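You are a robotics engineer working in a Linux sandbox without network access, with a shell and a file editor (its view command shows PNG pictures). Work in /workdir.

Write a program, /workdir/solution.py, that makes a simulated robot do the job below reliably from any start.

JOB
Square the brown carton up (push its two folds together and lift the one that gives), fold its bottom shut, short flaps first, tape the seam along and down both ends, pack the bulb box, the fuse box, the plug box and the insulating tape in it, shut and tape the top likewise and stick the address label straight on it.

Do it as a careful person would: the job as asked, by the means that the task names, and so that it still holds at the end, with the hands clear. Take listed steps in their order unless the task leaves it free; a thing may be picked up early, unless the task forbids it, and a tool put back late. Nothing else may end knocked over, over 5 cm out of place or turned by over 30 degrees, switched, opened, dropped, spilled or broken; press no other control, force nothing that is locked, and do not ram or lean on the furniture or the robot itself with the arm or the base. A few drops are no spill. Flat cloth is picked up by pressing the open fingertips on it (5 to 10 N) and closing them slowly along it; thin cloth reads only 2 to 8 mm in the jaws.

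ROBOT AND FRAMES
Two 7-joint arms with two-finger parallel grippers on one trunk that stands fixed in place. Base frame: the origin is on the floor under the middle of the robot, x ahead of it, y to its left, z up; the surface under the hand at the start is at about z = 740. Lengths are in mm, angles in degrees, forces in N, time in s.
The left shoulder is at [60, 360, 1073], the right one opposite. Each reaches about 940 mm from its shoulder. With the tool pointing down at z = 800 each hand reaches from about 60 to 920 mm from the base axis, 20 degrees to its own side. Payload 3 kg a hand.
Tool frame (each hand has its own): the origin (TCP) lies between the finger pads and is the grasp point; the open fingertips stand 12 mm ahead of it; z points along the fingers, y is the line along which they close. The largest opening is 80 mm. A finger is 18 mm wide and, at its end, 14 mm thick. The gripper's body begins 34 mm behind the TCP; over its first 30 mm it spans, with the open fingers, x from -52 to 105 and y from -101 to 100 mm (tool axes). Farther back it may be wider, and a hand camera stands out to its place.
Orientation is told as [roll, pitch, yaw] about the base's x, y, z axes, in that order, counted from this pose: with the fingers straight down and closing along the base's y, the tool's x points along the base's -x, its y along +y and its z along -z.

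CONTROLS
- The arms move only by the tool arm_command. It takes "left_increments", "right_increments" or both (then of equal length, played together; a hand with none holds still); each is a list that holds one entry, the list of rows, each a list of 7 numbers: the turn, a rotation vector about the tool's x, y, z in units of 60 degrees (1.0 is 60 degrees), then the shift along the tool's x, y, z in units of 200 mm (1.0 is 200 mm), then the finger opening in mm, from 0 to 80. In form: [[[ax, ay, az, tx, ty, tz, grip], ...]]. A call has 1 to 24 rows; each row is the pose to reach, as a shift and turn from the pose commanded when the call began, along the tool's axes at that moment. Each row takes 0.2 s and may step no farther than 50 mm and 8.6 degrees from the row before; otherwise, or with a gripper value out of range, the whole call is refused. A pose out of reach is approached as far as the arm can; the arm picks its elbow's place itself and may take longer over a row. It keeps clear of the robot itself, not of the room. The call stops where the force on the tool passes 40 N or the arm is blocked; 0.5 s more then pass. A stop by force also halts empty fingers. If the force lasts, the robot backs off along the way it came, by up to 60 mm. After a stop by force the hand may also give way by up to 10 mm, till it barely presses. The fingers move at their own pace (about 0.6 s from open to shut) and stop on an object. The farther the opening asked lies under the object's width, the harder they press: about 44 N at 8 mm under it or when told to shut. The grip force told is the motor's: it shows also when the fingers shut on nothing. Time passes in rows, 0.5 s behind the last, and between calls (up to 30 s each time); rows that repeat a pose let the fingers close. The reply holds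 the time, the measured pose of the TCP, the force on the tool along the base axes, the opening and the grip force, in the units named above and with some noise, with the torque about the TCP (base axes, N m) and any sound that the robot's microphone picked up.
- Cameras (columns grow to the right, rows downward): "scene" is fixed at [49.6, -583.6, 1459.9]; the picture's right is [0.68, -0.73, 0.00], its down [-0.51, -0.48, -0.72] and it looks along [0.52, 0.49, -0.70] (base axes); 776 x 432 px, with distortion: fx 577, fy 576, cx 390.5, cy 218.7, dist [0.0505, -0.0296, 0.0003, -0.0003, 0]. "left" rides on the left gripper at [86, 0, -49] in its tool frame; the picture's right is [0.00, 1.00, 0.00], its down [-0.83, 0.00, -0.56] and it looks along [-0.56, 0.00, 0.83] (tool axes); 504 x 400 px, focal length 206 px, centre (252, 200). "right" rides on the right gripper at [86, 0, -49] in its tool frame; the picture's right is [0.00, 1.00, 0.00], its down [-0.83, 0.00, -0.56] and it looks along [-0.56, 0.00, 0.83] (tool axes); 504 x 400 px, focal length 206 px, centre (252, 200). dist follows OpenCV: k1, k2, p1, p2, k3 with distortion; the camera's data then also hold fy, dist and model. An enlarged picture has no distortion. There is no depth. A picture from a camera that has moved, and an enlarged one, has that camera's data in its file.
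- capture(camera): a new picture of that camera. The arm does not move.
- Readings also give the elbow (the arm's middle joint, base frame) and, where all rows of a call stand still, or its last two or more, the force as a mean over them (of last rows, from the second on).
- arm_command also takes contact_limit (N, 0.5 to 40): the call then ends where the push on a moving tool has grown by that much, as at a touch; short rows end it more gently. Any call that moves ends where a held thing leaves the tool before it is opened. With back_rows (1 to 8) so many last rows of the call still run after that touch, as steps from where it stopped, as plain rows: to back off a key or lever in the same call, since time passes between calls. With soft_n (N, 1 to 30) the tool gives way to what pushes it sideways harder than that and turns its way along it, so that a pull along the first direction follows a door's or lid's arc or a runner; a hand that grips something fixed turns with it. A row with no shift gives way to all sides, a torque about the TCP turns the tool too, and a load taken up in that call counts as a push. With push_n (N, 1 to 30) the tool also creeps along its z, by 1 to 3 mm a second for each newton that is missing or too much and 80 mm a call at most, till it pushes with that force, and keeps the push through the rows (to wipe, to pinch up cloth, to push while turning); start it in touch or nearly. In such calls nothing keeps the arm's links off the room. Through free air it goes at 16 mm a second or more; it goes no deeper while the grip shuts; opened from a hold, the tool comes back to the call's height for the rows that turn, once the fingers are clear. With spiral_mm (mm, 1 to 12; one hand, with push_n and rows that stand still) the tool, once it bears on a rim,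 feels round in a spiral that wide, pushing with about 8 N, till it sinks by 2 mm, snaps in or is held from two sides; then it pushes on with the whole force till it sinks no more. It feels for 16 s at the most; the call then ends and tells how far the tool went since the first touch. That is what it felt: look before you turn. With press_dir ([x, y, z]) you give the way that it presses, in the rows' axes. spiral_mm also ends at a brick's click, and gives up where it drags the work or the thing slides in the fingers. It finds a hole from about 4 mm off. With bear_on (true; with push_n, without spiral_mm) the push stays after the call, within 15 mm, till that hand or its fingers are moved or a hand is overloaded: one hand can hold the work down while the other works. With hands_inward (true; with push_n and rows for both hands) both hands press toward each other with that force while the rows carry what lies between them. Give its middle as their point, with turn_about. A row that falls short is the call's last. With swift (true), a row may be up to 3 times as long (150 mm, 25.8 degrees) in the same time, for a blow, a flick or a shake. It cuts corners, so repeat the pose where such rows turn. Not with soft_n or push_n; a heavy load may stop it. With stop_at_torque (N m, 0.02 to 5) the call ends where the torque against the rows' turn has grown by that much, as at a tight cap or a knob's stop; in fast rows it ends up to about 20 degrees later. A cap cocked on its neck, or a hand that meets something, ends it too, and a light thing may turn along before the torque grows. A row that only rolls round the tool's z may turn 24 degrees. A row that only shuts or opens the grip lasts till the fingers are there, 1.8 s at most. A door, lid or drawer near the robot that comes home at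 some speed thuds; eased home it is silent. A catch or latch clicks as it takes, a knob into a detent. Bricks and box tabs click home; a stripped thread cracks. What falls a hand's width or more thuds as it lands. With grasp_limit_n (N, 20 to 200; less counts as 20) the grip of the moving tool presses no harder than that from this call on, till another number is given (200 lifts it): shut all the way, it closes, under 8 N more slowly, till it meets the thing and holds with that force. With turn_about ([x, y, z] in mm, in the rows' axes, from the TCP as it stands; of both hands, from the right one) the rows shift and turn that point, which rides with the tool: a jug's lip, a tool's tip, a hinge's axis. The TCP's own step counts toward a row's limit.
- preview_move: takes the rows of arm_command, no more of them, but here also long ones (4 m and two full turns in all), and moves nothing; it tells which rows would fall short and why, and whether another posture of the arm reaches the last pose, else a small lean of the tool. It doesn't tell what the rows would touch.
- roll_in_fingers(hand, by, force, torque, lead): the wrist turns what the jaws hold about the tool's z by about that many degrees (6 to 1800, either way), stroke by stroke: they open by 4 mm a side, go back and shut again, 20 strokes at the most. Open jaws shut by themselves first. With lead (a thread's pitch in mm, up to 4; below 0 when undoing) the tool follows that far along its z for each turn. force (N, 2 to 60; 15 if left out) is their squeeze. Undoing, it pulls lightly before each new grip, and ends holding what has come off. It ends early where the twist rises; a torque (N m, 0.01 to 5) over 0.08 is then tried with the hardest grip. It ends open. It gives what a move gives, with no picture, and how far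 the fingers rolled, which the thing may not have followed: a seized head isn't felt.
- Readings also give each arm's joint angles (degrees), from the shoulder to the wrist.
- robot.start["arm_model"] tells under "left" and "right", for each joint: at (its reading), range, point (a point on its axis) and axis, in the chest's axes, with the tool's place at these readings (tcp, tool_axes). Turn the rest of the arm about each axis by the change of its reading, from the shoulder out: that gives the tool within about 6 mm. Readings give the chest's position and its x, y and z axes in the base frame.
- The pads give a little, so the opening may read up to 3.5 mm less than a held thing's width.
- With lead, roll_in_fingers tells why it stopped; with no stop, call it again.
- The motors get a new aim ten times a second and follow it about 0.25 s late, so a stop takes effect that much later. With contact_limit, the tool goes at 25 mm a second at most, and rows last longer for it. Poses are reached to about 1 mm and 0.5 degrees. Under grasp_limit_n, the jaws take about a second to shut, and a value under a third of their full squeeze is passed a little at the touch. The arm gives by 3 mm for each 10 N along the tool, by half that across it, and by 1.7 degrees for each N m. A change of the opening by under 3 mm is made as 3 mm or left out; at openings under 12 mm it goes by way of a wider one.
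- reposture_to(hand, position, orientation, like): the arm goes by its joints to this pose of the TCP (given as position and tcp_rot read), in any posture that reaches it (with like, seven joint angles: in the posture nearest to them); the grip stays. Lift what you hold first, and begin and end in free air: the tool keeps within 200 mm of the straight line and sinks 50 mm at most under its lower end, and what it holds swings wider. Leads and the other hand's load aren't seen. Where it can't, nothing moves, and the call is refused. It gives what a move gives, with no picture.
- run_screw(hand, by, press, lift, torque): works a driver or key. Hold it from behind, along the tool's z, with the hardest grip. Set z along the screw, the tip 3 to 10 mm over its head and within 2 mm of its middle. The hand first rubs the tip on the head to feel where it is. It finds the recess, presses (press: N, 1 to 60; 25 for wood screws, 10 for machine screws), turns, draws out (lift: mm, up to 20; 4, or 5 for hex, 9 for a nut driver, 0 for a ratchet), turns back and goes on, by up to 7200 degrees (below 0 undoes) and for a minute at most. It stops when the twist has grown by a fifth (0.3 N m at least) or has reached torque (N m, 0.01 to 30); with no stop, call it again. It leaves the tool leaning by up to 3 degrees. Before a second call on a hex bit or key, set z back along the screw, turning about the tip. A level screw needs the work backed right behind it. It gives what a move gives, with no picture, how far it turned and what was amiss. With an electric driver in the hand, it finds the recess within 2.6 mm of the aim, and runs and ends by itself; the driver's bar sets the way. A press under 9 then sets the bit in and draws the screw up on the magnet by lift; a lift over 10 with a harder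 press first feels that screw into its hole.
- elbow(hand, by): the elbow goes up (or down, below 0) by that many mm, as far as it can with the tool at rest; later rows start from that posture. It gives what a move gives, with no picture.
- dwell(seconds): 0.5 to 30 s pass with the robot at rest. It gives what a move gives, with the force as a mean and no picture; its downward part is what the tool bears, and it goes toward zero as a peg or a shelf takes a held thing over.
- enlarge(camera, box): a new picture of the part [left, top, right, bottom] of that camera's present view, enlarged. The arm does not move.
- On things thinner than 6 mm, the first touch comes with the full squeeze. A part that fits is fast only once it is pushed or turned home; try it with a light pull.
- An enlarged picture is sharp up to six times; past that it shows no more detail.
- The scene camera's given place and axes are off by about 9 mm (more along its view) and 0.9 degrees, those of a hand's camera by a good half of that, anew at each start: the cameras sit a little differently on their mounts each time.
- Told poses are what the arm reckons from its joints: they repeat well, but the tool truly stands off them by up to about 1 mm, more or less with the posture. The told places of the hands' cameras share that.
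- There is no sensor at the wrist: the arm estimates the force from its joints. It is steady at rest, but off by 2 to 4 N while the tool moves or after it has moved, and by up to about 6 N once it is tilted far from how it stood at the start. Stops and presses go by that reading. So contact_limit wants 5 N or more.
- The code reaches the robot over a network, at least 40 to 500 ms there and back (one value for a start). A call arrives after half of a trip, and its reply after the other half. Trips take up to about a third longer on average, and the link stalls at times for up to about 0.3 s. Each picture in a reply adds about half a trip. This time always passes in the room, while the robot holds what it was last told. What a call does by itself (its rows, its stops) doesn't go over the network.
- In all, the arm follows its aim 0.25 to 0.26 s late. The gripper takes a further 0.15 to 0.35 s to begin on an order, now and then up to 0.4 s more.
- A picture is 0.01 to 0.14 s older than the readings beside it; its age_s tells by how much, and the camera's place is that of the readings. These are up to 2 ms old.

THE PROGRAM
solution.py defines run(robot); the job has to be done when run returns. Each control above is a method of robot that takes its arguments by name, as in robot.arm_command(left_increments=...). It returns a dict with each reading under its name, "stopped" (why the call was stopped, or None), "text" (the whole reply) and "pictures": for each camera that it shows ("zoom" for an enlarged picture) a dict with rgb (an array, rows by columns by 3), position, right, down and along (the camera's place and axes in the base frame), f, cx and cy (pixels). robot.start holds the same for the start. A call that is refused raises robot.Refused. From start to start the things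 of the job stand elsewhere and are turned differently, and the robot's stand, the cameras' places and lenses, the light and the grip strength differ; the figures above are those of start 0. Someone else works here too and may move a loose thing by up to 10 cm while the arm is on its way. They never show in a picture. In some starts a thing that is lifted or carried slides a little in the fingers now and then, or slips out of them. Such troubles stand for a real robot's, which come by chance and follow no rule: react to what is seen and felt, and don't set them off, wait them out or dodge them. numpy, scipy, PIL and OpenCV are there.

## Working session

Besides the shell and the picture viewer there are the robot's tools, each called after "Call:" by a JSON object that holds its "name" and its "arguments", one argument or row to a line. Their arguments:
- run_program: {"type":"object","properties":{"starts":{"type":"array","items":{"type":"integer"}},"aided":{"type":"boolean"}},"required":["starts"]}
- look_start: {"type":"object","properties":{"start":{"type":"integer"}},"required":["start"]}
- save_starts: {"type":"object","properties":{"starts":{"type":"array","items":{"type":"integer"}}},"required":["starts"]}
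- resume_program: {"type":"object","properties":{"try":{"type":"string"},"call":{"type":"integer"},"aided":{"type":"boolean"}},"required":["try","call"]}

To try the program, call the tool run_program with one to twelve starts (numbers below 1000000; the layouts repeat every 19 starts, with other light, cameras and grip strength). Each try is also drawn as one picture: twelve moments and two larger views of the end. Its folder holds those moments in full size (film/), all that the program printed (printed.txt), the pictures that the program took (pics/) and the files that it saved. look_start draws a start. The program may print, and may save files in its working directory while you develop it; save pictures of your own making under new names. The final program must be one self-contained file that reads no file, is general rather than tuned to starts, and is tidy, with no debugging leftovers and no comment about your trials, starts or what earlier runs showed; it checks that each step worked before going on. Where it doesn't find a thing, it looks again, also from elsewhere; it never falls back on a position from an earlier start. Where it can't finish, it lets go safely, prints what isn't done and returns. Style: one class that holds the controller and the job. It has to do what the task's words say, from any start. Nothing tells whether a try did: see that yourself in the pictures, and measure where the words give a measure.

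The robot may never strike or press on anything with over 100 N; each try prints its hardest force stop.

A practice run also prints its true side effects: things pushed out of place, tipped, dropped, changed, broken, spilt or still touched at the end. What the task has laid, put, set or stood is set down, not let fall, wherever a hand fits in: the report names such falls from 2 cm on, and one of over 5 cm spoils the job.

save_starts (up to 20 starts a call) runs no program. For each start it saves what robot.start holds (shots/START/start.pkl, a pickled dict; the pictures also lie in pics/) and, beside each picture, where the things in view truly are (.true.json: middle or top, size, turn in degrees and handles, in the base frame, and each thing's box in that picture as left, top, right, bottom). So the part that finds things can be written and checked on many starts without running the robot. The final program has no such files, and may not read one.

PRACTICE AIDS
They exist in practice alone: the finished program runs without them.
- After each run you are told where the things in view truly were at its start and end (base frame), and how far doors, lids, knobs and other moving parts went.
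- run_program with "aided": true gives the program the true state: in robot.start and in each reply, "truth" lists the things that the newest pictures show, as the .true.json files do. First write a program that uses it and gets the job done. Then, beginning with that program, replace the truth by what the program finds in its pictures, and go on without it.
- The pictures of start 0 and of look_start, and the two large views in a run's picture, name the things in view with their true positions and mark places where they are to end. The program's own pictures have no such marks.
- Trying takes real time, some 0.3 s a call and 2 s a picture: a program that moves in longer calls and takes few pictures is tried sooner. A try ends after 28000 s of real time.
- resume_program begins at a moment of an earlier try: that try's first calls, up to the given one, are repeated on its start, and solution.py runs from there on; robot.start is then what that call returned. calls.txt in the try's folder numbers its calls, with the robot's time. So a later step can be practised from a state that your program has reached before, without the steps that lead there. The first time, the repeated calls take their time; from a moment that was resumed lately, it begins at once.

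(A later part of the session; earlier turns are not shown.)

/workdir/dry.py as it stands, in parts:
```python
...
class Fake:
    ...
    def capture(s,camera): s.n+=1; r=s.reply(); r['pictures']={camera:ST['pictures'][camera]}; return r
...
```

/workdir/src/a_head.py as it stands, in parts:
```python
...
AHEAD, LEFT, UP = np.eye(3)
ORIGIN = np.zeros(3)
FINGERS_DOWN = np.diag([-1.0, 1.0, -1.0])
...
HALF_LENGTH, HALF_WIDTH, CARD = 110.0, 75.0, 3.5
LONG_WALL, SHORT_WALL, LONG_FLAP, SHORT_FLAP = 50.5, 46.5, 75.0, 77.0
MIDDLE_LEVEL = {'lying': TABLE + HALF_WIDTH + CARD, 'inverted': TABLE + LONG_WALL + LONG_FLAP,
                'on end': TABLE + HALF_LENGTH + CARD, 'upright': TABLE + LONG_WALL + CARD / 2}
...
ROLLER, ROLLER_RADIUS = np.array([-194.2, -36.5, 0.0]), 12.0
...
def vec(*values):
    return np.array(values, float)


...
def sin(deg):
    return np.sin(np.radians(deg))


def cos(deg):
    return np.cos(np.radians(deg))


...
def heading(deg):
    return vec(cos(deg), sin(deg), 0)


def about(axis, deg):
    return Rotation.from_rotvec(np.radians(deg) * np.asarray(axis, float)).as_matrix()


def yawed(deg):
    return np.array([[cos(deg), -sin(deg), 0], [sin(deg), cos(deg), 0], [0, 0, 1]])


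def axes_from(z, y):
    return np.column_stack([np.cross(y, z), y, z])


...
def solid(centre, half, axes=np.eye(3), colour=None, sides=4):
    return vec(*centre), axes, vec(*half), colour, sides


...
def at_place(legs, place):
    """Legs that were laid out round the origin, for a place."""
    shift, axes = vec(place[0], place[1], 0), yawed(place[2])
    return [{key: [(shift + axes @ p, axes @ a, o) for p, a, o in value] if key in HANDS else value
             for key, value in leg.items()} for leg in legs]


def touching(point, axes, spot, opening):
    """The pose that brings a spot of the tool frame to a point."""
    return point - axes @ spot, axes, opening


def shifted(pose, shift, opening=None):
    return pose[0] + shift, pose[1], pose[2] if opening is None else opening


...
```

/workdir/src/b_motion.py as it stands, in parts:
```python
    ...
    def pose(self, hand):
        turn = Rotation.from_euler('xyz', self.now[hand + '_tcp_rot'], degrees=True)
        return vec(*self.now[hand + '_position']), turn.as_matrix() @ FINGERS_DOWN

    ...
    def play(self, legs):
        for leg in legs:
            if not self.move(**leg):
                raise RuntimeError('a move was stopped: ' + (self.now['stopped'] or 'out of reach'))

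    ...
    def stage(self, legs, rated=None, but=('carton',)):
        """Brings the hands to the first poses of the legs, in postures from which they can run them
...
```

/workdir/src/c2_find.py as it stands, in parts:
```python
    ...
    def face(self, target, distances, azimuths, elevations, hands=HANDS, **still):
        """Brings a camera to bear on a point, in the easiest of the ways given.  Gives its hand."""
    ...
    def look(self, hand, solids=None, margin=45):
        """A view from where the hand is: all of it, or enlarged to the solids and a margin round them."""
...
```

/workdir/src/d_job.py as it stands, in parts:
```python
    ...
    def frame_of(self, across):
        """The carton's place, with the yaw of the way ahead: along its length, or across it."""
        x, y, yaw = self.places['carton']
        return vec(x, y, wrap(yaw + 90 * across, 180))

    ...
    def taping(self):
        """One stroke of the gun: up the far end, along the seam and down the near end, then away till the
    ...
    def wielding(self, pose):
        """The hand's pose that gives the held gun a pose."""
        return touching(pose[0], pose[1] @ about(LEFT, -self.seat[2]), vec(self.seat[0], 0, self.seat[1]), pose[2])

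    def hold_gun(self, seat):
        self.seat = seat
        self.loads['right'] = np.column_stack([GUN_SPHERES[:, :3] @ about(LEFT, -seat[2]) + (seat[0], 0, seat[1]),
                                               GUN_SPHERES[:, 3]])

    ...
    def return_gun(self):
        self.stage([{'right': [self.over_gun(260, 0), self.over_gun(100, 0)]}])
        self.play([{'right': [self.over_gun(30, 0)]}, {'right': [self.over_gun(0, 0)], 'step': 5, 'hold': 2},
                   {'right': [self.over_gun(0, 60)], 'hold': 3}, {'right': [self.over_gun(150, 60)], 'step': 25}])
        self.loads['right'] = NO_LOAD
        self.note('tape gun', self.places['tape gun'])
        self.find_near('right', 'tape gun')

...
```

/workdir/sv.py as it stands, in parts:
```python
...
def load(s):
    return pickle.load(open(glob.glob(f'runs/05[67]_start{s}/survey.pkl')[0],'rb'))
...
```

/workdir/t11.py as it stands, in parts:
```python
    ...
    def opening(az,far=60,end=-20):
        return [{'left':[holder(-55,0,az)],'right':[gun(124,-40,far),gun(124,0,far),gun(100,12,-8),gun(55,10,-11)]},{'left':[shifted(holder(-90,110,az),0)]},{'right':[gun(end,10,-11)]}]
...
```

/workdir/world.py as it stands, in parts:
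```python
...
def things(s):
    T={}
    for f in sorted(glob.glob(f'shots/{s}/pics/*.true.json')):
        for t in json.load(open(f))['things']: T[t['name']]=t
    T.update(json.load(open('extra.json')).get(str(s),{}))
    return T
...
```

```bash
cd /workdir; sed -n 330,621p src/d_job.py; cat src/dev.py; cat mk.py
```

```text
            return gun(*(roller - give)[::2], tilt)

        def holder(x, z, azimuth):
            axes = yawed(azimuth) @ about(LEFT, 28) @ yawed(180) @ FINGERS_DOWN
            return touching(vec(x, 0, top + z), axes, vec(9, 0, 12), 80)

        end = HALF_LENGTH + CARD
        return [
            {'left': [holder(-50, 100, 126)], 'right': [gun(140, 110, 8)]},
            {'left': [holder(-50, -1.5, 126)], 'step': 8, 'hold': 2},
            {'right': [gun(140, 40, 8), gun(137, -52, 8)], 'step': 15},
            {'right': [pressed(end, -52, AHEAD, 8, 8)], 'step': 3, 'hold': 3},
            {'right': [pressed(end, -8, AHEAD, 8, 8)], 'step': 5, 'hold': 2},
            {'right': [gun(112, 14, 8)], 'step': 3, 'hold': 2},
            {'right': [gun(95, 13, -11)], 'step': 12, 'turn': 4, 'hold': 2},
            {'right': [pressed(93, 0, UP, -11, 10)], 'step': 2, 'hold': 2},
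            {'right': [pressed(55, 0, UP, -11, 10)], 'step': 6, 'hold': 2},
            {'left': [holder(-50, 20, 126)], 'step': 5, 'hold': 2},
            {'left': [shifted(holder(0, 60, 100), 150 * LEFT)]},
            {'right': [pressed(0, 0, UP, -20, 10), pressed(-50, 0, UP, -35, 7), pressed(-100, 0, UP, -50, 7)],
             'step': 10, 'turn': 3, 'hold': 2},
            {'left': [holder(60, 50, 80)]},
            {'left': [holder(60, -3, 80)], 'step': 6, 'hold': 2},
            {'right': [gun(-110, 7, -50), gun(-128, 7, -50), gun(-144, 7, -50)], 'step': 4, 'hold': 2},
            {'right': [gun(-140, -8, -50), gun(-125, -12, -50), gun(-115, -12, -50)], 'step': 4, 'hold': 2},
            {'right': [gun(-115, -56, -50)], 'step': 5, 'hold': 2},
            {'right': [gun(-150, -55, -50), gun(-180, -55, -40), gun(-205, -55, -25), gun(-230, -55, -12),
                       gun(-255, -55, 0)], 'step': 10, 'turn': 3, 'hold': 1},
            {'right': [gun(-250, 100, 0)], 'step': 25},
            {'left': [holder(60, 130, 80)], 'step': 15}]

    def wielding(self, pose):
        """The hand's pose that gives the held gun a pose."""
        return touching(pose[0], pose[1] @ about(LEFT, -self.seat[2]), vec(self.seat[0], 0, self.seat[1]), pose[2])

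    def hold_gun(self, seat):
        self.seat = seat
        self.loads['right'] = np.column_stack([GUN_SPHERES[:, :3] @ about(LEFT, -seat[2]) + (seat[0], 0, seat[1]),
                                               GUN_SPHERES[:, 3]])

    def over_gun(self, height, opening):
        x, y, yaw = self.places['tape gun']
        return self.wielding((vec(x, y, TABLE + 29 + height), yawed(yaw) @ FINGERS_DOWN, opening))

    def take_gun(self):
        self.seat = GUN_SEAT
        self.stage([{'right': [self.over_gun(height, 60) for height in (150, 0, 200)]}], but=('tape gun', 'carton'))
        self.play([{'right': [self.over_gun(150, 60)]}])
        self.find_near('right', 'tape gun')
        self.play([{'right': [self.over_gun(150, 60), self.over_gun(50, 60)]},
                   {'right': [self.over_gun(0, 60)], 'step': 12},
                   {'right': [self.over_gun(0, 0)], 'hold': 5, 'options': {'grasp_limit_n': 200}},
                   {'right': [self.over_gun(40, 0)], 'step': 8}, {'right': [self.over_gun(260, 0)], 'step': 25}])
        del self.things['tape gun']
        self.hold_gun(GUN_SEAT)

    def see_gun(self):
        """Measures with the left camera how the gun lies in the jaws."""
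        position, axes = self.pose('right')

        def build(seat):
            return moved(held_gun_shape(seat), position, axes), None

        view = self.look('left', build(self.seat)[0], 30)
        self.keep('gun', [view], pose=(position, axes))

    def return_gun(self):
        self.stage([{'right': [self.over_gun(260, 0), self.over_gun(100, 0)]}])
        self.play([{'right': [self.over_gun(30, 0)]}, {'right': [self.over_gun(0, 0)], 'step': 5, 'hold': 2},
                   {'right': [self.over_gun(0, 60)], 'hold': 3}, {'right': [self.over_gun(150, 60)], 'step': 25}])
        self.loads['right'] = NO_LOAD
        self.note('tape gun', self.places['tape gun'])
        self.find_near('right', 'tape gun')

    def tape(self):
        self.take_gun()
        self.perform(at_place(self.taping(), self.frame_of(False)))
        self.expect(flaps=(90, 90, 90, 90))
        self.return_gun()
        self.see_carton()

    # ------------------------------------------------------------------ packing

    def packing_costs(self, places):
        """How well the goods can be brought to a carton at each of the places."""
        puts = {hand: np.min([self.rate([{hand: [(vec(0, 10 * k, z), yawed(-90 * k) @ FINGERS_DOWN @ about(LEFT, 18), 60)
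                                                  for z in (990, 800)]}], places)[0] for k in (-1, 1)], 0)
                for hand in HANDS}
        costs = 0
        for name in GOODS:
            x, y, _ = self.places[name]
            spots = [(x, y, yaw) for yaw in range(0, 360, 45)]
            picks = {hand: np.sort(self.rate([{hand: [(UP * z, FINGERS_DOWN, 60) for z in (980, 790)]}], spots,
                                             but=list(self.things))[0])[2] for hand in HANDS}
            costs += np.minimum(np.min([picks[hand] + puts[hand] for hand in HANDS], 0), 30) / 2
            costs += penalty(np.linalg.norm(places[:, :2] - (x, y), axis=1), 260, 120) / 2
        return costs

    def transfers(self, name, source, spot, yaws, longest=100):
        """Ways to take one of the goods from a place and set it on a spot, with the hand at one of the yaws
        there: (cost, hand, grasp, release, the thing's place after it), the best first."""
        size, round_ = self.sizes[name], name == 'insulating tape'
        flaps = self.flaps + vec(-28, 0, -28, 0) * (spot[2] > TABLE)
        others = self.obstacles(name, 'carton') + [solid((0, 0, TABLE - 56), (2000, 2000, 50))]
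        around = [others + placed(carton_shape('upright', 0, angles), self.places['carton']) for angles in (self.flaps, flaps)]
        ways = []
        for turn in range(0, 360, 30 if round_ else 90):
            length, width = size[:2] if turn % 180 == 0 else size[1::-1]
            if width > 70 or length > longest:
                continue
            opening = min(80, width + 20)
            reach = 0 if round_ else length / 2 - 12
            holds = list(itertools.product((0, 5, 10, 15, 20, 25), np.unique(np.linspace(-reach, reach, 5)), (-4, 1)))

            def poses(point, yaw):
                return [(point + max(size[2] + rise, 18) * UP - offset * heading(yaw),
                         yawed(yaw) @ FINGERS_DOWN @ about(LEFT, pitch), opening) for pitch, offset, rise in holds]

            def tightness(some, solids):
                points = np.array([position + hand_points(opening) @ axes.T for position, axes, _ in some])
                rooms = gaps(points + UP * vec(0, 20, 40, 70)[:, None, None, None], solids).min((0, 2))
                return penalty(rooms, 9, 2)

            grasps = poses(vec(source[0], source[1], TABLE), source[2] + turn)
            taking = tightness(grasps, around[0]) + np.abs(holds - vec(0, 0, -4)) @ (0.02, 0.03, 0.6)
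            for yaw in yaws * bool(taking.min() < NO_GO):
                releases = poses(spot, yaw)
                costs = taking + tightness(releases, around[1])
                best = costs.argmin()
                for hand in HANDS * bool(costs[best] < NO_GO):
                    reaching = sum(self.cost_of([{hand: [self.over(pose), pose]}], self.small_things())
                                   for pose in (grasps[best], releases[best]))
                    ways.append((costs[best] + reaching, hand, grasps[best], releases[best], vec(*spot[:2], yaw - turn)))
        return sorted((way for way in ways if way[0] < NO_GO), key=lambda way: way[0])

    @staticmethod
    def small_things():
        return (*GOODS, 'carton', 'label')

    @staticmethod
    def over(pose):
        return shifted(pose, UP * (975 - pose[0][2]))

    def packings(self, name, source):
        aside, under, longest = SLOTS[name]
        frame = self.frame_of(False)
        spot = frame * (1, 1, 0) + aside * heading(frame[2] + 90) + (TABLE + CARD + (self.sizes[under][2] if under else 0)) * UP
        return self.transfers(name, source, spot, [frame[2] - 90, frame[2] + 90], longest)

    def next_transfer(self, name):
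        """The way into the carton, or to a free spot from where there is one.  Also gives which of the two."""
        source = self.places[name]
        direct = self.packings(name, source)
        if direct and direct[0][0] < 28:
            return direct[0], True
        frame = self.frame_of(False)
        spots = np.array([(x, y, TABLE) for x in np.arange(self.desk + 55, 700, 25) for y in np.arange(-200, 300, 25)])
        costs = (penalty(gaps(spots + 10 * UP, self.obstacles(name)), 110, 50)
                 + 0.01 * np.linalg.norm(spots[:, :2] - (450, frame[1] + 200), axis=1))
        best = (direct[0][0], direct[0], True) if direct else (2 * NO_GO, None, False)
        for _ in range(5):
            spot = spots[costs.argmin()]
            costs[np.linalg.norm(spots - spot, axis=1) < 60] += NO_GO
            for way in self.transfers(name, source, spot, [-90, -45, 0, 45, 90])[:6]:
                onward = self.packings(name, way[4])
                if onward and way[0] + onward[0][0] + 8 < best[0]:
                    best = (way[0] + onward[0][0] + 8, way, False)
            if best[0] < 30:
                break
        if best[1] is None:
            raise RuntimeError('cannot take the ' + name)
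        return best[1:]

    def take(self, name, hand, grasp):
        """Looks at one of the goods from close by and lifts it.  False if it has to be tried anew."""
        self.stage([{hand: [self.over(grasp), grasp]}], but=self.small_things())
        self.play([{hand: [shifted(grasp, 110 * UP)]}])
        before = self.places[name]
        off = self.find_near(hand, name)
        if off is None or off > 6:
            self.play([{hand: [self.over(grasp)]}])
            self.find_again(name)
            return False
        turn = yawed(self.places[name][2] - before[2])
        grasp = (self.places[name] * (1, 1, 0) + turn @ (grasp[0] - before * (1, 1, 0)), turn @ grasp[1], grasp[2])
        self.play([{hand: [shifted(grasp, 35 * UP)]}])
        if self.move(step=8, options={'contact_limit': 9}, **{hand: [grasp]}):
            self.move(hold=5, options={'grasp_limit_n': 20}, **{hand: [shifted(grasp, 0, 0)]})
            if min(abs(self.opening(hand) - side) for side in self.sizes[name][:2]) < 5:
                if self.move(**{hand: [shifted(self.over(grasp), 0, 0)]}) and self.opening(hand) > 15:
                    del self.things[name]
                    self.loads[hand] = np.array([(0, 0, 10, 55)])
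                    return True
        self.play([{hand: [shifted(self.aim[hand], 0, grasp[2])], 'hold': 3}, {hand: [self.over(grasp)]}])
        self.find_again(name)
        return False

    def set_down(self, name, hand, release, place):
        width = self.opening(hand)
        self.stage([{hand: [shifted(self.over(release), 0, 0), shifted(release, 0, 0)]}], but=self.small_things())
        self.play([{hand: [shifted(release, 150 * UP, 0)]}])
        self.move(step=8, hold=2, options={'contact_limit': 9}, **{hand: [shifted(release, UP, 0)]})
        if self.aim[hand][0][2] > release[0][2] + 12:
            raise RuntimeError('the ' + name + ' does not go down')
        opening = min(width + 16, 80)
        self.loads[hand] = NO_LOAD
        self.play([{hand: [shifted(self.aim[hand], 0, opening)], 'hold': 3},
                   {hand: [shifted(self.over(release), 0, opening)], 'step': 20}])
        self.note(name, place)
        self.things[name] = moved(self.things[name], (release[0][2] - max(self.sizes[name][2] - 2, 18) - TABLE) * UP, np.eye(3))

    def pack(self):
        self.perform(at_place(self.spreading(), self.frame_of(False)))
        self.see_carton(flaps=(-53, 0, -53, 0))
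        for name in GOODS:
            for _ in range(6):
                (self.cost, hand, grasp, release, place), inside = self.next_transfer(name)
                if self.take(name, hand, grasp):
                    self.set_down(name, hand, release, place)
                    if inside:
                        break
            else:
                raise RuntimeError('cannot take the ' + name)
        for name in GOODS:
            del self.things[name]
        self.move(options={'grasp_limit_n': 200}, **{hand: [self.aim[hand]] for hand in HANDS})
        self.see_carton()
        self.perform(at_place(self.raising(), self.frame_of(False)))
        self.see_carton(flaps=(0, 0, 0, 0))

    # ------------------------------------------------------------------ the label

    @staticmethod
    def label_pose(edge, flip, x, z, pitch, opening):
        """Fingers one over the other, their tips so far beyond and above the label's near edge."""
        axes = axes_from(vec(cos(pitch), 0, -sin(pitch)), flip * vec(sin(pitch), 0, cos(pitch)))
        return touching(edge + vec(x, 0, z), axes, vec(0, 0, 12), opening)

    def label_taking(self, hand, flip):
        def tips(*rows):
            return [self.label_pose(vec(-57, 0, LABEL_LEVEL), flip, x, z, 38, opening) for x, z, opening in rows]

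        return [{hand: tips((-50, 110, 30), (-35, 3, 30)), 'step': 15}, {hand: tips((14, 0, 30)), 'step': 5, 'hold': 1},
                {hand: tips((19, 12, 30)), 'step': 4}, {hand: tips((19, 13, 0)), 'hold': 6},
                {hand: tips((21, 28, 0), (27, 38, 0), (29, 51, 0), (35, 62, 0)), 'step': 4},
                {hand: tips((35, 150, 0)), 'step': 8}]

    def label_laying(self, hand, flip):
        top = MIDDLE_LEVEL['upright'] + LONG_WALL + CARD / 2

        def tips(*rows):
            return [self.label_pose(vec(-57, 37, top), flip, *row) for row in rows]

        return [{hand: tips((48, 150, 38, 0), (48, 80, 38, 0)), 'step': 6, 'hold': 1},
                {hand: tips((47, 72, 38, 0), (36, 62, 38, 0), (30, 50, 40, 0), (28, 38, 42, 0), (26, 28, 46, 0),
                            (26, 20, 50, 0)), 'step': 3, 'hold': 1},
                {hand: tips((26, 20, 50, 12)), 'hold': 3}, {hand: tips((0, 45, 50, 12)), 'step': 3},
                {hand: tips((-30, 110, 50, 12)), 'step': 10}]

    def label(self):
        frame = self.frame_of(False)
        hand, flip = min(itertools.product(HANDS, (1, -1)), key=lambda way: (
            self.rate(self.label_taking(*way), [self.places['label']], 60, but=['label'])[0][0]
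            + self.rate(self.label_laying(*way), [frame], 60)[0][0]))
        self.perform(at_place(self.label_taking(hand, flip), self.places['label']), ('label', 'carton'))
        self.loads[hand] = np.array([(0, -flip * 30, 45, 55)])
        self.stage(at_place(self.label_laying(hand, flip), frame))
        self.play(at_place(self.label_laying(hand, flip), frame))
        self.loads[hand] = NO_LOAD
        self.see_carton()

    # ------------------------------------------------------------------ the job

    def steps(self):
        return [('finding the things', self.survey), ('squaring the carton', self.square_up),
                ('standing it up', self.stand_up), ('folding the bottom', self.fold_shut),
                ('taping the bottom', self.tape), ('turning it over', self.turn_over), ('packing', self.pack),
                ('folding the top', self.fold_shut), ('taping the top', self.tape), ('labelling', self.label)]

    def run(self):
        steps = self.steps()
        for number, (_, step) in enumerate(steps):
            try:
                step()
            except (RuntimeError, self.robot.Refused) as trouble:
                print(f'Stopped: {trouble}. Not done: ' + ', '.join(name for name, _ in steps[number:]) + '.')
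                return
        self.stage([])


def run(robot):
    Packer(robot).run()


# ======================= development only =======================
import pickle, base64, time, traceback, re
np.set_printoptions(linewidth=250, suppress=True, precision=1)
class Logged:
    def __init__(s, robot):
        s._r = robot; s.start = robot.start; s.Refused = robot.Refused; s.f = open('log.txt', 'w'); s.n = CFG.get('call', 0); s.truth = {}
        s._t(robot.start)
    def _t(s, r):
        t = r.get('truth')
        if t:
            for x in (t['things'] if isinstance(t, dict) else t): s.truth[x['name'].replace('brown carton ', '')] = dict(x, n=s.n)
    def note(s, *a): print('#', re.sub(r' +', ' ', ' '.join(map(str, a))).replace('[ ', '[').replace('. ', ' ').replace('.]', ']'), file=s.f, flush=True)
    def __getattr__(s, name):
        fn = getattr(s._r, name)
        def call(**kw):
            s.n += 1
            try: r = fn(**kw)
            except Exception as e:
                print(s.n, name, 'EXC', e, file=s.f, flush=True); raise
            s._t(r)
            hs = [h for h in HANDS if h + '_increments' in kw or kw.get('hand') == h] or (HANDS if name == 'dwell' else [])
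            o = {k: v for k, v in kw.items() if 'incr' not in k and k not in ('position', 'orientation', 'like', 'hand', 'box')}
            line = f"{s.n} {name[:7]} t{r.get('time') or 0:.0f} {o or ''} {'STOP ' + r['stopped'] if r.get('stopped') else ''}"
            I = lambda v: [int(round(x)) for x in v]
            for h in hs: line += f" |{h[0]} {I(r[h+'_position'])} {I(r[h+'_tcp_rot'])} F{I(r[h+'_force'])} T{r[h+'_torque']} w{r[h+'_gripper_width']} g{r[h+'_grip_force']:.0f} q{I(r[h+'_joint angles'])}".replace(', ', ' ')
            extra = [l for l in r['text'].split('\n') if l and not l.startswith(('time', 'left_', 'right_', 'chest', 'left joints', 'right joints', 'truth', 'stops so far'))]
            if extra and name not in ('capture', 'enlarge'): line += ' >>' + ' / '.join(extra)[:300]
            print(line, file=s.f, flush=True)
            return r
        return call
STATE = ('aim', 'loads', 'mounts', 'things', 'places', 'desk', 'stance', 'skew', 'flaps', 'lens', 'chains', 'layout')
class Dev(Packer):
    def __init__(s, robot):
        s.L = Logged(robot); s.log = s.L.note; s.saved = []
        if 'state' in CFG:
            st = pickle.loads(base64.b64decode(CFG['state'])); s.chain_of = lambda start, h: st['chains'][h]
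            s.L.start = dict(robot.start, pictures=st['lens'])
            Packer.__init__(s, s.L); s.__dict__.update(st)
        else:
            Packer.__init__(s, s.L); s.layout = None
    def true_place(s, name):
        t = s.L.truth.get({'tape gun': 'red tape gun', 'label': 'address label', 'leaflet': 'carton leaflet', 'carton': 'brown carton'}.get(name, name))
        if not t: return None
        c, yaw = vec(*t['centre']), t['yaw']
        if name == 'tape gun': c = c - 55 * heading(yaw) - 18 * heading(yaw + 90)
        if name == 'label': yaw += 90
        if name == 'leaflet': yaw += 90; c = c - 96 * heading(yaw)
        if name == 'carton':
            b = s.L.truth.get('back wall')
            if not b or b['n'] != t['n']: return None
            c = (c + b['centre']) / 2
        return vec(c[0], c[1], yaw)
    def error(s, name):
        t = s.true_place(name)
        if t is None: return vec(0, 0, 0)
        e = s.places[name] - t; e[2] = wrap(e[2], 180) * (name != 'insulating tape'); return e
    def angles_now(s):
        T = {k: v for k, v in s.L.truth.items() if v['n'] >= s.L.n - 1 and 'now' in v}
        side = 'bottom' if s.stance == 'inverted' else 'top'
        g = lambda k: '%.0f' % T[k]['now'] if k in T else '-'
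        c = s.L.truth.get('brown carton', {})
        return 'W' + '/'.join(g(k + ' wall') for k in ('left', 'back', 'right')) + ' F' + '/'.join(g(f'{k} {side} flap') for k in ('front', 'right', 'back', 'left')) + f" z{c.get('centre', [0] * 3)[2]} tilt{c.get('tilt')}"
    def peek(s, tag='', camera='right'):
        s.L.capture(camera=camera); s.log('peek', tag, s.angles_now())
    def look(s, hand, *a, **k):
        v = Packer.look(s, hand, *a, **k); v['n'] = s.L.n; return v
    def keep(s, tag, views, **extra):
        pickle.dump(dict(extra, views=[{k: (x.astype(np.uint8) if k == 'rgb' else x) for k, x in v.items() if k not in ('chroma', 'likeness')} for v in views],
                         state={k: getattr(s, k) for k in STATE}, truth=s.L.truth), open(f'v{s.L.n:03d}_{tag}.pkl', 'wb'))
    def survey(s):
        Packer.survey(s)
        t = s.L.truth.get('red tape gun')
        if t: s.layout = min(GUNS, key=lambda k: np.abs(vec(*GUNS[k]) - t['centre'][:2]).sum())
        s.log('survey layout', s.layout, 'desk', s.desk, *[f'{n}{s.error(n)}' for n in s.places if np.abs(s.error(n)).max() > 2.5])
    def measure_carton(s, views, *a):
        s.keep('carton', views, args=a); before = s.places['carton']
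        ok = Packer.measure_carton(s, views, *a)
        s.log('carton', s.stance, ok, s.places['carton'], 'moved', s.places['carton'] - before, 'err', s.error('carton'), 'skew %.1f' % s.skew, s.flaps.round(), 'q%.2f' % s.quality, s.angles_now())
        return ok
    def find_near(s, hand, name, *a, **k):
        r = Packer.find_near(s, hand, name, *a, **k); s.log('near', name, r, s.places[name], 'err', s.error(name), 'q%.2f' % s.quality); return r
    def station(s, *a, **k):
        p = Packer.station(s, *a, **k); s.log('station', p, 'cost %.0f' % s.cost); return p
    def steps(s):
        def wrapped(i, name, step):
            def go():
                pickle.dump((s.L.n, {k: v for k, v in s.__dict__.items() if k not in ('robot', 'L', 'log', 'now', 'saved', 'chain_of') and not callable(v)}), open(f'state{i}.pkl', 'wb'))
                s.log('PHASE', i, name)
                try: step()
                except Exception as e:
                    s.log('FAIL', repr(e), '/'.join(f'{f.name}:{f.lineno}' for f in traceback.extract_tb(e.__traceback__)[1:])); raise
            return name, go
        all_ = Packer.steps(s) + [('end', lambda: None)]
        a, b = CFG.get('first', 0), CFG.get('last', 99)
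        return [wrapped(i, *x) if i <= b else wrapped(i, x[0], lambda: None) for i, x in enumerate(all_) if a <= i <= b + 1]
def run(robot):
    try: globals().get('Exp', Dev)(robot).run()
    except Exception as e: print('CRASH', repr(e)[:200], '/'.join(f'{f.name}:{f.lineno}' for f in traceback.extract_tb(e.__traceback__)[-3:]))
"""mk.py [final] [last=N] [from=RUNDIR:PHASE] [exp=file]"""
import sys,json,pickle,base64,glob
A=dict(a.split('=') if '=' in a else (a,1) for a in sys.argv[1:])
src=''.join(open('src/'+f+'.py').read() for f in('a_head','b_motion','c_vision','c2_find','d_job'))
if 'final' not in A:
    C={}
    if 'last' in A: C['last']=int(A['last'])
    if 'from' in A:
        r,p=A['from'].split(':'); d=glob.glob(f'runs/{r}*')[0]; n,st=pickle.load(open(f'{d}/state{p}.pkl','rb'))
        C.update(first=int(p),call=n,state=base64.b64encode(pickle.dumps(st)).decode()); print(d.split('/')[1],'call',n)
    X=json.load(open('truth19.json'))
    src+=f"\nCFG={C!r}\nGUNS={ {int(k):v['red tape gun']['centre'][:2] for k,v in X.items()}!r}\n"+open('src/dev.py').read()
    if 'exp' in A: src+=open(A['exp']).read()
compile(src,'solution.py','exec'); open('solution.py','w').write(src)
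```

```bash
cd /workdir; cat t11.py; echo -----; cat x3.py; echo -----; cat dr.sh dry2.py | head -120; nproc; free -g
```

```text
from dry2 import *
def mk(P):
    top = MIDDLE_LEVEL[P.stance] + LONG_WALL + CARD / 2
    def gun(x, z, tilt):
        along, aside = vec(-sin(tilt), 0, -cos(tilt)), vec(cos(tilt), 0, -sin(tilt))
        return P.wielding(touching(vec(x, 0, top + z), axes_from(np.cross(-along, aside), aside), ROLLER, 0))
    def holder(x, z, azimuth,lean=28):
        axes = yawed(azimuth) @ about(LEFT, lean) @ yawed(180) @ FINGERS_DOWN
        return touching(vec(x, 0, top + z), axes, vec(9, 0, 12), 80)
    def opening(az,far=60,end=-20):
        return [{'left':[holder(-55,0,az)],'right':[gun(124,-40,far),gun(124,0,far),gun(100,12,-8),gun(55,10,-11)]},{'left':[shifted(holder(-90,110,az),0)]},{'right':[gun(end,10,-11)]}]
    def closing(az,near=-85):
        return [{'left':[holder(60,0,az)],'right':[gun(-60,10,-20),gun(-105,10,-30),gun(-124,0,near),gun(-124,-40,near)]}]
    return opening,closing
def best(P,f,azs,pl):
    c=np.array([P.rate(f(az),pl,24)[0] for az in azs]); return c.min(0),np.array(azs)[c.argmin(0)]
if __name__=='__main__':
 for s in eval(sys.argv[1]):
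  F=Fake(pickle.load(open(f'shots/{s}/start.pkl','rb'))); P=F.P=Dry(F); P.true,P.edge=true_places(s)
  for n,p in P.true.items(): P.note(n,p)
  del P.things['tape gun']; P.hold_gun(GUN_SEAT); desk=P.edge-17; print(s,'desk',desk,P.places['leaflet'])
  for stance in('inverted','upright'):
    P.stance=stance
    if stance=='upright':
        for n in GOODS: del P.things[n]
    op,cl=mk(P)
    pl=np.array([(x,y,psi) for x in np.arange(desk+80,P.places['leaflet'][0]-110,40) for y in P.places['leaflet'][1]+np.arange(-200,151,50) for psi in(-130,-110,-90,-70,-50)])
    pl=pl[gaps(np.array([P.rectangle(114,79)@yawed(p[2]).T+(p[0],p[1],750) for p in pl]),P.obstacles('carton')).min(1)>20]
    R={'oR':best(P,op,(145,180,215),pl),'cL':best(P,cl,(-140,-90,90,135),pl),'oL':best(P,op,(-35,35,145,215),pl+(0,0,180)),'cR':best(P,cl,(-90,-40,0,40,90),pl+(0,0,180))}
    print(stance[:3],{k:int((v[0]<25).sum()) for k,v in R.items()},len(pl))
    for a,b in(('oR','cL'),('oR','oL'),('oL','cR'),('cR','cL')):
        c=R[a][0]+R[b][0]; i=c.argmin()
        if c[i]<100: print('   ',a,b,pl[i],round(R[a][0][i]),R[a][1][i],round(R[b][0][i]),R[b][1][i],'n',(c<40).sum(),flush=True)
-----
class Exp(Dev):
    def gun_true(s, tag, cam='scene'):
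        s.L.capture(camera=cam); t = s.L.truth['red tape gun']; p, a = s.pose('right')
        c, h = (vec(*t['centre']) - p) @ a, (vec(*t['handles'][0]) - p) @ a
        piv = np.degrees(np.arctan2(c[2] - h[2], h[0] - c[0])); o = c - about(LEFT, piv) @ vec(-55, 18, 0)
        s.log(tag, 'fresh', t['n'] == s.L.n, 'seat', o, piv); return vec(o[0], o[2], piv)
    def gun(s, x, z, tilt):
        along, aside = vec(-sin(tilt), 0, -cos(tilt)), vec(cos(tilt), 0, -sin(tilt))
        return s.wielding(touching(vec(x, 0, s.top + z), axes_from(np.cross(-along, aside), aside), ROLLER, 0))
    def holder(s, x, z, azimuth):
        axes = yawed(azimuth) @ about(LEFT, 28) @ yawed(180) @ FINGERS_DOWN
        return touching(vec(x, 0, s.top + z), axes, vec(9, 0, 12), 80)
    def g(s, x, z, tilt, step=4, zero=False):
        s.play(at_place([{'right': [s.gun(x, z, tilt)], 'step': step, 'turn': 4, 'hold': 3}], s.f))
        R = yawed(s.f[2]); F, T = vec(*s.now['right_force']) @ R, vec(*s.now['right_torque']) @ R
        if zero or not hasattr(s, "z"): s.z = F, T
        s.log(f'g {x} {z} {tilt} F', F - s.z[0], 'T %.2f' % (T - s.z[1])[1], 'w', s.opening('right'), 'L', vec(*s.now['left_force']) @ R, *re.findall('heard: (.*)', s.now['text']))
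    def h(s, x, z, az, step=8): s.play(at_place([{'left': [s.holder(x, z, az)], 'step': step, 'hold': 2}], s.f))
    def ends(s):
        for k in (1, -1):
            t = s.f * (1, 1, 0) + (s.top - 25) * UP + k * 113 * heading(s.f[2])
            h = s.face(t, (220, 280), s.f[2] + 90 + 90 * k + vec(-50, -25, 0, 25, 50), (45,)); s.look(h, [solid(t, ORIGIN)], 100)
    def setup(s):
        s.aim['right'] = (*s.pose('right'), 0); s.aim['left'] = (*s.pose('left'), 80); s.things.pop('tape gun', None); s.hold_gun(vec(3, 0, 22.4))
        s.f = s.frame_of(False); s.top = MIDDLE_LEVEL[s.stance] + LONG_WALL + CARD / 2
    def run(s):
        s.setup(); s.stage(at_place(s.taping(), s.f))
        s.h(-50, -1.5, 126); s.g(135, 40, 10, 15); s.g(132, -20, 15, 15, True)
        for x in (124, 120, 116, 112): s.g(x, -20, 15)
        for z in (-26, -32, -38, -44, -49): s.g(112, z, 15)
        for z in (-43, -35): s.g(122, z, 15)
        s.g(131, -30, 12); s.g(131, 16, 8); s.g(95, 20, -11, 10, True)
        for z in (12, 10, 8): s.g(93, z, -11)
        s.g(75, 8, -20); s.g(55, 8, -25)
        s.g(55, 150, 0, 20); s.h(-50, 130, 126); s.places['tape gun'] = vec(459, -605, 9); s.return_gun(); s.ends()
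-----
#!/bin/bash
# dr.sh 'list' : dry run on two cpus
python3 dry2.py "list($1)[::2]" > d0.txt 2>&1 & python3 dry2.py "list($1)[1::2]" > d1.txt 2>&1; wait; cat d0.txt d1.txt | grep -v -i -e gimbal -e as_euler | sort -n -s -k1,1 | cut -c1-${2:-330}
"""kinematic dry run of the real program on true layouts: python3 dry2.py 'starts' [v]"""
import sys,time,json,pickle,traceback,os
os.environ['OMP_NUM_THREADS']=os.environ['OPENBLAS_NUM_THREADS']='1'
exec(''.join(open('src/'+f+'.py').read() for f in('a_head','b_motion','c_vision','c2_find','d_job')))
np.set_printoptions(linewidth=200,suppress=True,precision=0)
X=json.load(open('truth19.json')); VERB='v' in sys.argv
LEAF={3:(897,-205,-90),4:(897,-200,-88),10:(947,-255,-90),13:(985,-205,-88)}
def true_places(s):
    T=X[str(s)]; t=T['brown carton']; c=vec(*t['centre'])+75*heading(t['yaw']); o={'carton':vec(c[0],c[1],t['yaw'])}
    for n in GOODS: o[n]=vec(*T[n]['centre'][:2],T[n]['yaw'])
    t=T['red tape gun']; c=vec(*t['centre'])-55*heading(t['yaw'])-18*heading(t['yaw']+90); o['tape gun']=vec(c[0],c[1],t['yaw'])
    t=T['address label']; o['label']=vec(*t['centre'][:2],t['yaw']+90)
    x,y,a=LEAF[s] if s in LEAF else (*T['carton leaflet']['centre'][:2],T['carton leaflet']['yaw'])
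    c=vec(x,y,0)-96*heading(a+90); o['leaflet']=vec(c[0],c[1],a+90)
    return o,T.get('box file',{'centre':[1013]})['centre'][0]-813+267
class Fake:
    class Refused(Exception): pass
    def __init__(s,st): s.start=st; s.r=dict(st,text='',stopped=None); s.n=0; s.t=0; s.bad=[]
    def put(s,h,q,p,R):
        s.r=dict(s.r); s.r.update({h+'_joint angles':list(q),h+'_position':list(p),h+'_tcp_rot':list(roll_pitch_yaw(R@FINGERS_DOWN))})
    def arm_command(s,**k):
        s.n+=1; P=s.P
        for h in HANDS:
            if h+'_increments' not in k: continue
            rows=k[h+'_increments'][0]; p0,R0,_=P.aim[h]; q=vec(*s.r[h+'_joint angles'])[None]; lo,hi=P.chains[h]['range']; m=99; e=0; pp,RR=p0,R0
            for a in rows:
                a=vec(*a); p=p0+R0@a[3:6]*200; R=R0@Rotation.from_rotvec(np.radians(a[:3]*60)).as_matrix()
                assert np.linalg.norm(p-pp)<50 and angle_between(R,RR)<8.6; pp,RR=p,R
                for _ in range(3): q,off=P.toward(h,q,p[None],R[None])
                m=min(m,np.minimum(q-lo,hi-q).min()); e=max(e,off[0])
            s.put(h,q[0],p,R); s.r[h+'_gripper_width']=max(a[6],s.held.get(h,0)) 
            if m<2 or e>5: s.bad.append((s.n,h,round(m),round(e)))
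        s.t+=len(rows)*.2+.8; return s.r
    held={}
    def reposture_to(s,hand,position,orientation,like):
        s.n+=1; s.t+=1.6; s.put(hand,like,position,Rotation.from_euler('xyz',orientation,degrees=True).as_matrix()@FINGERS_DOWN); return s.r
    def dwell(s,seconds): s.n+=1; s.t+=seconds; return s.r
class Dry(Packer):
    def look(s,*a): return None
    def find_things(s,views):
        for n,p in s.true.items(): s.note(n,p)
        return []
    def calibrate(s,*a): pass
    def desk_edge(s,v): return s.edge
    def find_near(s,*a): return 0
    def measure_carton(s,*a): return True
    def station(s,*a):
        t=time.time(); p=Packer.station(s,*a); s.out.append(f"{p}c{s.cost:.0f}"); return p
    def next_transfer(s,n):
        w,i=Packer.next_transfer(s,n); R=w[2][1]; s.out.append(f"{n[:4]}:{w[1][0]}{w[0]:.0f}"+('' if i else f'>{w[4]}')); return w,i
    def take(s,n,h,g):
        s.robot.held={h:s.sizes[n][1]}; r=Packer.take(s,n,h,g); return r
    def set_down(s,*a): Packer.set_down(s,*a); s.robot.held={}
    def dragging(s,a,b): s.out.append(f'drag{b-a}'); return Packer.dragging(s,a,b)
    def rate(s,legs,places,tries=16,from_here=False,but=('carton',)):
        r=Packer.rate(s,legs,places,tries,from_here,but)
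        if from_here and r[0][0]>15: s.out.append(f"!{sys._getframe(2).f_code.co_name}/{sys._getframe(3).f_code.co_name}{r[0][0]:.0f}")
        return r
def dry(s):
    F=Fake(pickle.load(open(f'shots/{s}/start.pkl','rb'))); P=F.P=Dry(F); P.true,P.edge=true_places(s); P.out=[]; t=time.time()
    first=int(os.environ.get('FIRST',0))
    if first: st,F.r=pickle.load(open(f'dry/{s}_{first}.pkl','rb')); P.__dict__.update(st); P.now=F.r
    for i,(name,step) in list(enumerate(P.steps()))[first:int(os.environ.get('LAST',99))+1]:
        pickle.dump(({k:v for k,v in P.__dict__.items() if k not in('robot','out','now')},{k:v for k,v in F.r.items() if k!='pictures'}),open(f'dry/{s}_{i}.pkl','wb'))
        t1=time.time(); P.out.append('|'+name[:3]+name.split()[-1][:1])
        try: step()
        except RuntimeError as e:
            P.out.append('FAIL '+str(e)+' @'+'/'.join(f.name for f in traceback.extract_tb(e.__traceback__)[1:])); break
        if VERB: P.out.append('(%.0fs)'%(time.time()-t1))
    print(s,' '.join(P.out).replace('. ',' ').replace('.]',']').replace('  ',' ').replace('  ',' '),f'calls {F.n} t{F.t:.0f} cpu{time.time()-t:.0f}',F.bad[:5],flush=True); return P
if __name__=='__main__':
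    for s in eval(sys.argv[1]): dry(s)
2
               total        used        free      shared  buff/cache   available
Mem:               3           0           3           0           0           3
Swap:              0           0           0
```

```bash
cd /workdir; python3 - <<'E'
import pickle
d=pickle.load(open('shots/1/start.pkl','rb')); print(d.keys()); print(d.get('text','')[:600])
E
cat > x4.py <<'E'
exec_base = None
class Exp(Dev):
    def gun_true(s, tag, cam='scene'):
        s.L.capture(camera=cam); t = s.L.truth['red tape gun']; p, a = s.pose('right')
        c, h = (vec(*t['centre']) - p) @ a, (vec(*t['handles'][0]) - p) @ a
        piv = np.degrees(np.arctan2(c[2] - h[2], h[0] - c[0])); o = c - about(LEFT, piv) @ vec(-55, 18, 0)
        s.log(tag, 'fresh', t['n'] == s.L.n, 'seat', o, '%.1f' % piv); return vec(o[0], o[2], piv)
    def gun(s, x, z, tilt, pry=0):
        along, aside = vec(-sin(tilt), 0, -cos(tilt)), vec(cos(tilt), 0, -sin(tilt))
        p, a, o = s.wielding(touching(vec(x, 0, s.top + z), axes_from(np.cross(-along, aside), aside), ROLLER, 0))
        return p, about(LEFT, pry) @ a, o
    def holder(s, x, z, azimuth):
        axes = yawed(azimuth) @ about(LEFT, 28) @ yawed(180) @ FINGERS_DOWN
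        return touching(vec(x, 0, s.top + z), axes, vec(9, 0, 12), 80)
    def g(s, x, z, tilt, pry=0, step=4, zero=False):
        s.play(at_place([{'right': [s.gun(x, z, tilt, pry)], 'step': step, 'turn': 4 if step > 6 else 1.5, 'hold': 3}], s.f))
        R = yawed(s.f[2]); F, T = vec(*s.now['right_force']) @ R, vec(*s.now['right_torque']) @ R
        if zero or not hasattr(s, "z"): s.z = F, T
        s.log(f'g {x} {z} {tilt} {pry} F', F - s.z[0], 'T %.2f' % (T - s.z[1])[1], 'w', s.opening('right'), 'L', vec(*s.now['left_force']) @ R, *re.findall('heard: (.*)', s.now['text']))
    def h(s, x, z, az, step=8): s.play(at_place([{'left': [s.holder(x, z, az)], 'step': step, 'hold': 2}], s.f))
    def ends(s):
        for k in (1, -1):
            t = s.f * (1, 1, 0) + (s.top - 25) * UP + k * 113 * heading(s.f[2])
            h = s.face(t, (220, 280), s.f[2] + 90 + 90 * k + vec(-50, -25, 0, 25, 50), (45,)); s.look(h, [solid(t, ORIGIN)], 100)
    def setup(s):
        s.aim['right'] = (*s.pose('right'), 0); s.aim['left'] = (*s.pose('left'), 80); s.things.pop('tape gun', None); s.hold_gun(vec(3, 0, 22.4))
        s.f = s.frame_of(False); s.top = MIDDLE_LEVEL[s.stance] + LONG_WALL + CARD / 2
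    def run(s):
        s.setup(); s.stage(at_place(s.taping(), s.f)); s.gun_true('a')
        s.h(-50, -3, 126); s.g(135, 40, 5, 0, 15); s.g(132, -45, 5, 0, 15, True)
        s.g(125.5, -45, 5)
        for p in (3, 6, 10, 14, 18, 22): s.g(125.5, -45, 5, p)
        s.gun_true('pried')
        for z in (-35, -25, -15, -8): s.g(125.5, z, 5, 22)
        for p in (12, 4, 0): s.g(125.5, -8, 5, p)
        s.gun_true('b')
        s.g(131, -8, 5); s.g(131, 18, 5); s.g(105, 20, -11, 0, 10, True)
        for z in (12, 10, 8): s.g(105, z, -11)
        s.g(75, 8, -11); s.g(55, 8, -11); s.gun_true('c')
        s.h(-50, 20, 126); s.play(at_place([{'left': [shifted(s.holder(0, 60, 100), 150 * LEFT)]}], s.f))
        s.g(0, 8, -20, 0, 10); s.g(-50, 6, -35, 0, 10); s.g(-100, 4, -50, 0, 10); s.gun_true('d')
        s.h(60, 50, 80, 30); s.h(60, -4, 80)
        s.g(-108, 8, -50); s.g(-112, 15, -50); s.g(-135, 15, -50); s.g(-135, -8, -50, 0, 4, True); s.g(-125.5, -8, -50)
        for p in (3, 6, 10, 15, 20, 25, 30): s.g(-125.5, -8, -50, -p)
        s.gun_true('pried')
        for z in (-18, -28, -38, -44): s.g(-125.5, z, -50, -30)
        for p in (15, 5, 0): s.g(-125.5, -44, -50, -p)
        s.gun_true('e')
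        s.g(-150, -44, -50, 0, 10); s.g(-205, -44, -25, 0, 10); s.g(-255, -44, 0, 0, 10); s.g(-250, 100, 0, 0, 25); s.gun_true('f')
        s.h(60, 130, 80, 15); s.places['tape gun'] = vec(459, -605, 9); s.return_gun(); s.ends()
E
python3 mk.py from=064_start1:4 exp=x4.py; python3 smoke.py 066 192 2>&1 | tail -3 | cut -c1-200; cat smoke.py | head -40
```

```text
dict_keys(['stopped', 'text', 'time', 'left_position', 'left_tcp_rot', 'left_force', 'left_torque', 'left_gripper_width', 'left_grip_force', 'left_joint angles', 'left_elbow', 'right_position', 'right_tcp_rot', 'right_force', 'right_torque', 'right_gripper_width', 'right_grip_force', 'right_joint angles', 'right_elbow', 'chest position', 'chest axes', 'pictures', 'arm_model'])
time: 0.0
left_position: [518.5, 129.2, 1025.7]
left_tcp_rot: [0.0, 0.0, 0.0]
left_force: [0.0, 0.0, 0.0]
left_torque: [0.0, 0.0, 0.0]
left_gripper_width: 79.9
left_grip_force: 0.0
left_joint angles: [20.7, -2.9, 5.9, 129.1, 0.4, 53.8, 26.5]
left_elbow: [118.8, 329.1, 1393.0]
right_position: [460.2, -258.9, 1058.2]
right_tcp_rot: [0.0, 0.0, -0.1]
right_force: [0.0, 0.0, 0.0]
right_torque: [0.0, 0.0, 0.0]
right_gripper_width: 79.9
right_grip_force: 0.0
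right_joint angles: [6.6, -22.8, 7.2, 144.3, 3.3, 58.4, 11.6]
right_elbow: [12.2, -355.2, 1396.0]
chest position: [-0.1, -0.0, 1073.0]
chest axe
064_start1 call 155
ok calls 78 bad []
"""smoke.py RUN CALL : runs solution.py (dev build) on a kinematic fake robot from the joint angles at that call"""
import sys,re,glob,os,pickle,json
from dry2 import *
d=glob.glob(f'runs/{sys.argv[1]}*')[0]; n=int(sys.argv[2]); lay=int(d.split('start')[1])%19
st=pickle.load(open(f'shots/{lay}/start.pkl','rb')); F=Fake(st); P0=Packer(F)
for l in open(d+'/log.txt'):
    if l[0]!='#' and int(l.split()[0])<=n:
        for h,q in re.findall(r'\|([lr]) \[.*?q\[([^]]*)\]',l):
            h='left' if h=='l' else 'right'; q=vec(*map(float,q.split())); p,R,_,_=P0.forward(h,q[None]); F.put(h,q,p[0],R[0])
T=json.load(open('truth19.json'))[str(lay)]; F.r['truth']=list(T.values()); F.start=F.r
pic=st['pictures']['left']
F.capture=lambda camera:dict(text='',pictures={camera:pic},truth=F.r['truth']); F.enlarge=lambda camera,box:dict(text='',pictures={'zoom':pic},truth=F.r['truth'])
G={}; exec(open('solution.py').read(),G); os.makedirs('/tmp/sm',exist_ok=True); os.chdir('/tmp/sm')
C=G.get('Exp',G['Dev'])
class S(C):
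    def measure_carton(s,*a): return True
    def find_near(s,*a): return 0
    def measure_gun(s,*a): return True
P=F.P=S(F); P.run(); print('ok calls',F.n,'bad',F.bad)
```

Call:
{"name": "resume_program", "arguments": {
  "try": "066_start1",
  "call": 192,
  "aided": true
}}

```text
start 1: the program ran to its end; ended at 501 s after 89 calls; force stops 0; side effects: parcel right is still touched; parcel right top is still touched; picture: runs/070_start1/film.png
truly, at the start (base frame, mm): brown carton middle [483.0, -180.0, 742.0], turned -90.0 degrees; bulb box middle [356.0, -7.0, 760.0], turned -16.0 degrees; brown carton inside top [438.0, -180.0, 818.0], turned -90.0 degrees; fuse box middle [368.0, 104.0, 752.0], turned -15.0 degrees; plug box middle [505.0, 132.0, 760.0], turned 32.0 degrees; insulating tape middle [505.0, -36.0, 749.0], turned -77.0 degrees; address label middle [608.0, 75.0, 815.0], turned -90.0 degrees; label feeder middle [634.0, 75.0, 777.0], turned -90.0 degrees; brown carton back wall middle [483.0, -330.0, 751.0], turned to 178.0 degrees (shut 90.0, open 0.0); brown carton back bottom flap middle [394.0, -330.0, 751.0], turned to 0.0 degrees (shut 90.0, open 0.0); brown carton left wall middle [483.0, -145.0, 748.0], turned to 2.0 degrees (shut 90.0, open 0.0); brown carton right wall middle [483.0, -365.0, 744.0], turned to 2.0 degrees (shut 90.0, open 0.0); brown carton front bottom flap middle [394.0, -180.0, 742.0], turned to 0.0 degrees (shut 90.0, open 0.0); brown carton back top flap middle [572.0, -330.0, 751.0], turned to 0.0 degrees (shut 90.0, open 0.0); brown carton left bottom flap middle [398.0, -145.0, 748.0], turned to 0.0 degrees (shut 90.0, open 0.0); brown carton right bottom flap middle [398.0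, -365.0, 744.0], turned to -0.0 degrees (shut 90.0, open 0.0)
truly, at the end (base frame, mm): brown carton middle [225.0, -48.0, 843.0], turned -178.0 degrees; bulb box middle [356.0, -7.0, 760.0], turned -16.0 degrees; fuse box middle [368.0, 104.0, 752.0], turned -15.0 degrees; plug box middle [505.0, 132.0, 760.0], turned 32.0 degrees; insulating tape middle [505.0, -36.0, 749.0], turned -77.0 degrees; address label middle [608.0, 75.0, 815.0], turned -90.0 degrees; brown carton left wall middle [317.0, -121.0, 908.0], turned to 88.4 degrees (shut 90.0, open 0.0); brown carton left top flap middle [366.0, -121.0, 838.0], turned to 0.0 degrees (shut 90.0, open 0.0); brown carton back wall middle [225.0, -201.0, 844.0], turned to 91.6 degrees (shut 90.0, open 0.0); brown carton left bottom flap middle [258.0, -121.0, 925.0], turned to 88.2 degrees (shut 90.0, open 0.0); brown carton back top flap middle [276.0, -202.0, 771.0], turned to -0.4 degrees (shut 90.0, open 0.0); red tape gun middle [526.0, -577.0, 769.0], turned 9.0 degrees; brown carton back bottom flap middle [182.0, -171.0, 903.0], turned to 52.6 degrees (shut 90.0, open 0.0); brown carton front bottom flap middle [183.0, -77.0, 905.0], turned to 50.3 degrees (shut 90.0, open 0.0); brown carton right bottom flap middle [139.0, -127.0, 839.0], turned to 91.1 degrees (shut 90.0, open 0.0); brown carton right wall middle [134.0, -128.0, 779.0], turned to 88.4 degrees (shut 90.0, open 0.0)
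truly, parts that move: brown carton back wall turns from 90 (shut) to 0 (open) degrees: 178 at the start, 91.6 to 178 on the way, 91.6 at the end; brown carton back bottom flap turns from 90 (shut) to 0 (open) degrees: 0 at the start, 0 to 90.1 on the way, 52.6 at the end; brown carton left wall turns from 90 (shut) to 0 (open) degrees: 2 at the start, 2 to 88.4 on the way, 88.4 at the end; brown carton right wall turns from 90 (shut) to 0 (open) degrees: 2 at the start, 2 to 88.4 on the way, 88.4 at the end; brown carton front bottom flap turns from 90 (shut) to 0 (open) degrees: 0 at the start, 0 to 90.3 on the way, 50.3 at the end; brown carton back top flap turns from 90 (shut) to 0 (open) degrees: 0 at the start, -0.4 to 0.9 on the way, -0.4 at the end; brown carton left bottom flap turns from 90 (shut) to 0 (open) degrees: 0 at the start, 0 to 90 on the way, 88.2 at the end; brown carton right bottom flap turns from 90 (shut) to 0 (open) degrees: -0 at the start, -0 to 91.4 on the way, 91.1 at the end
```

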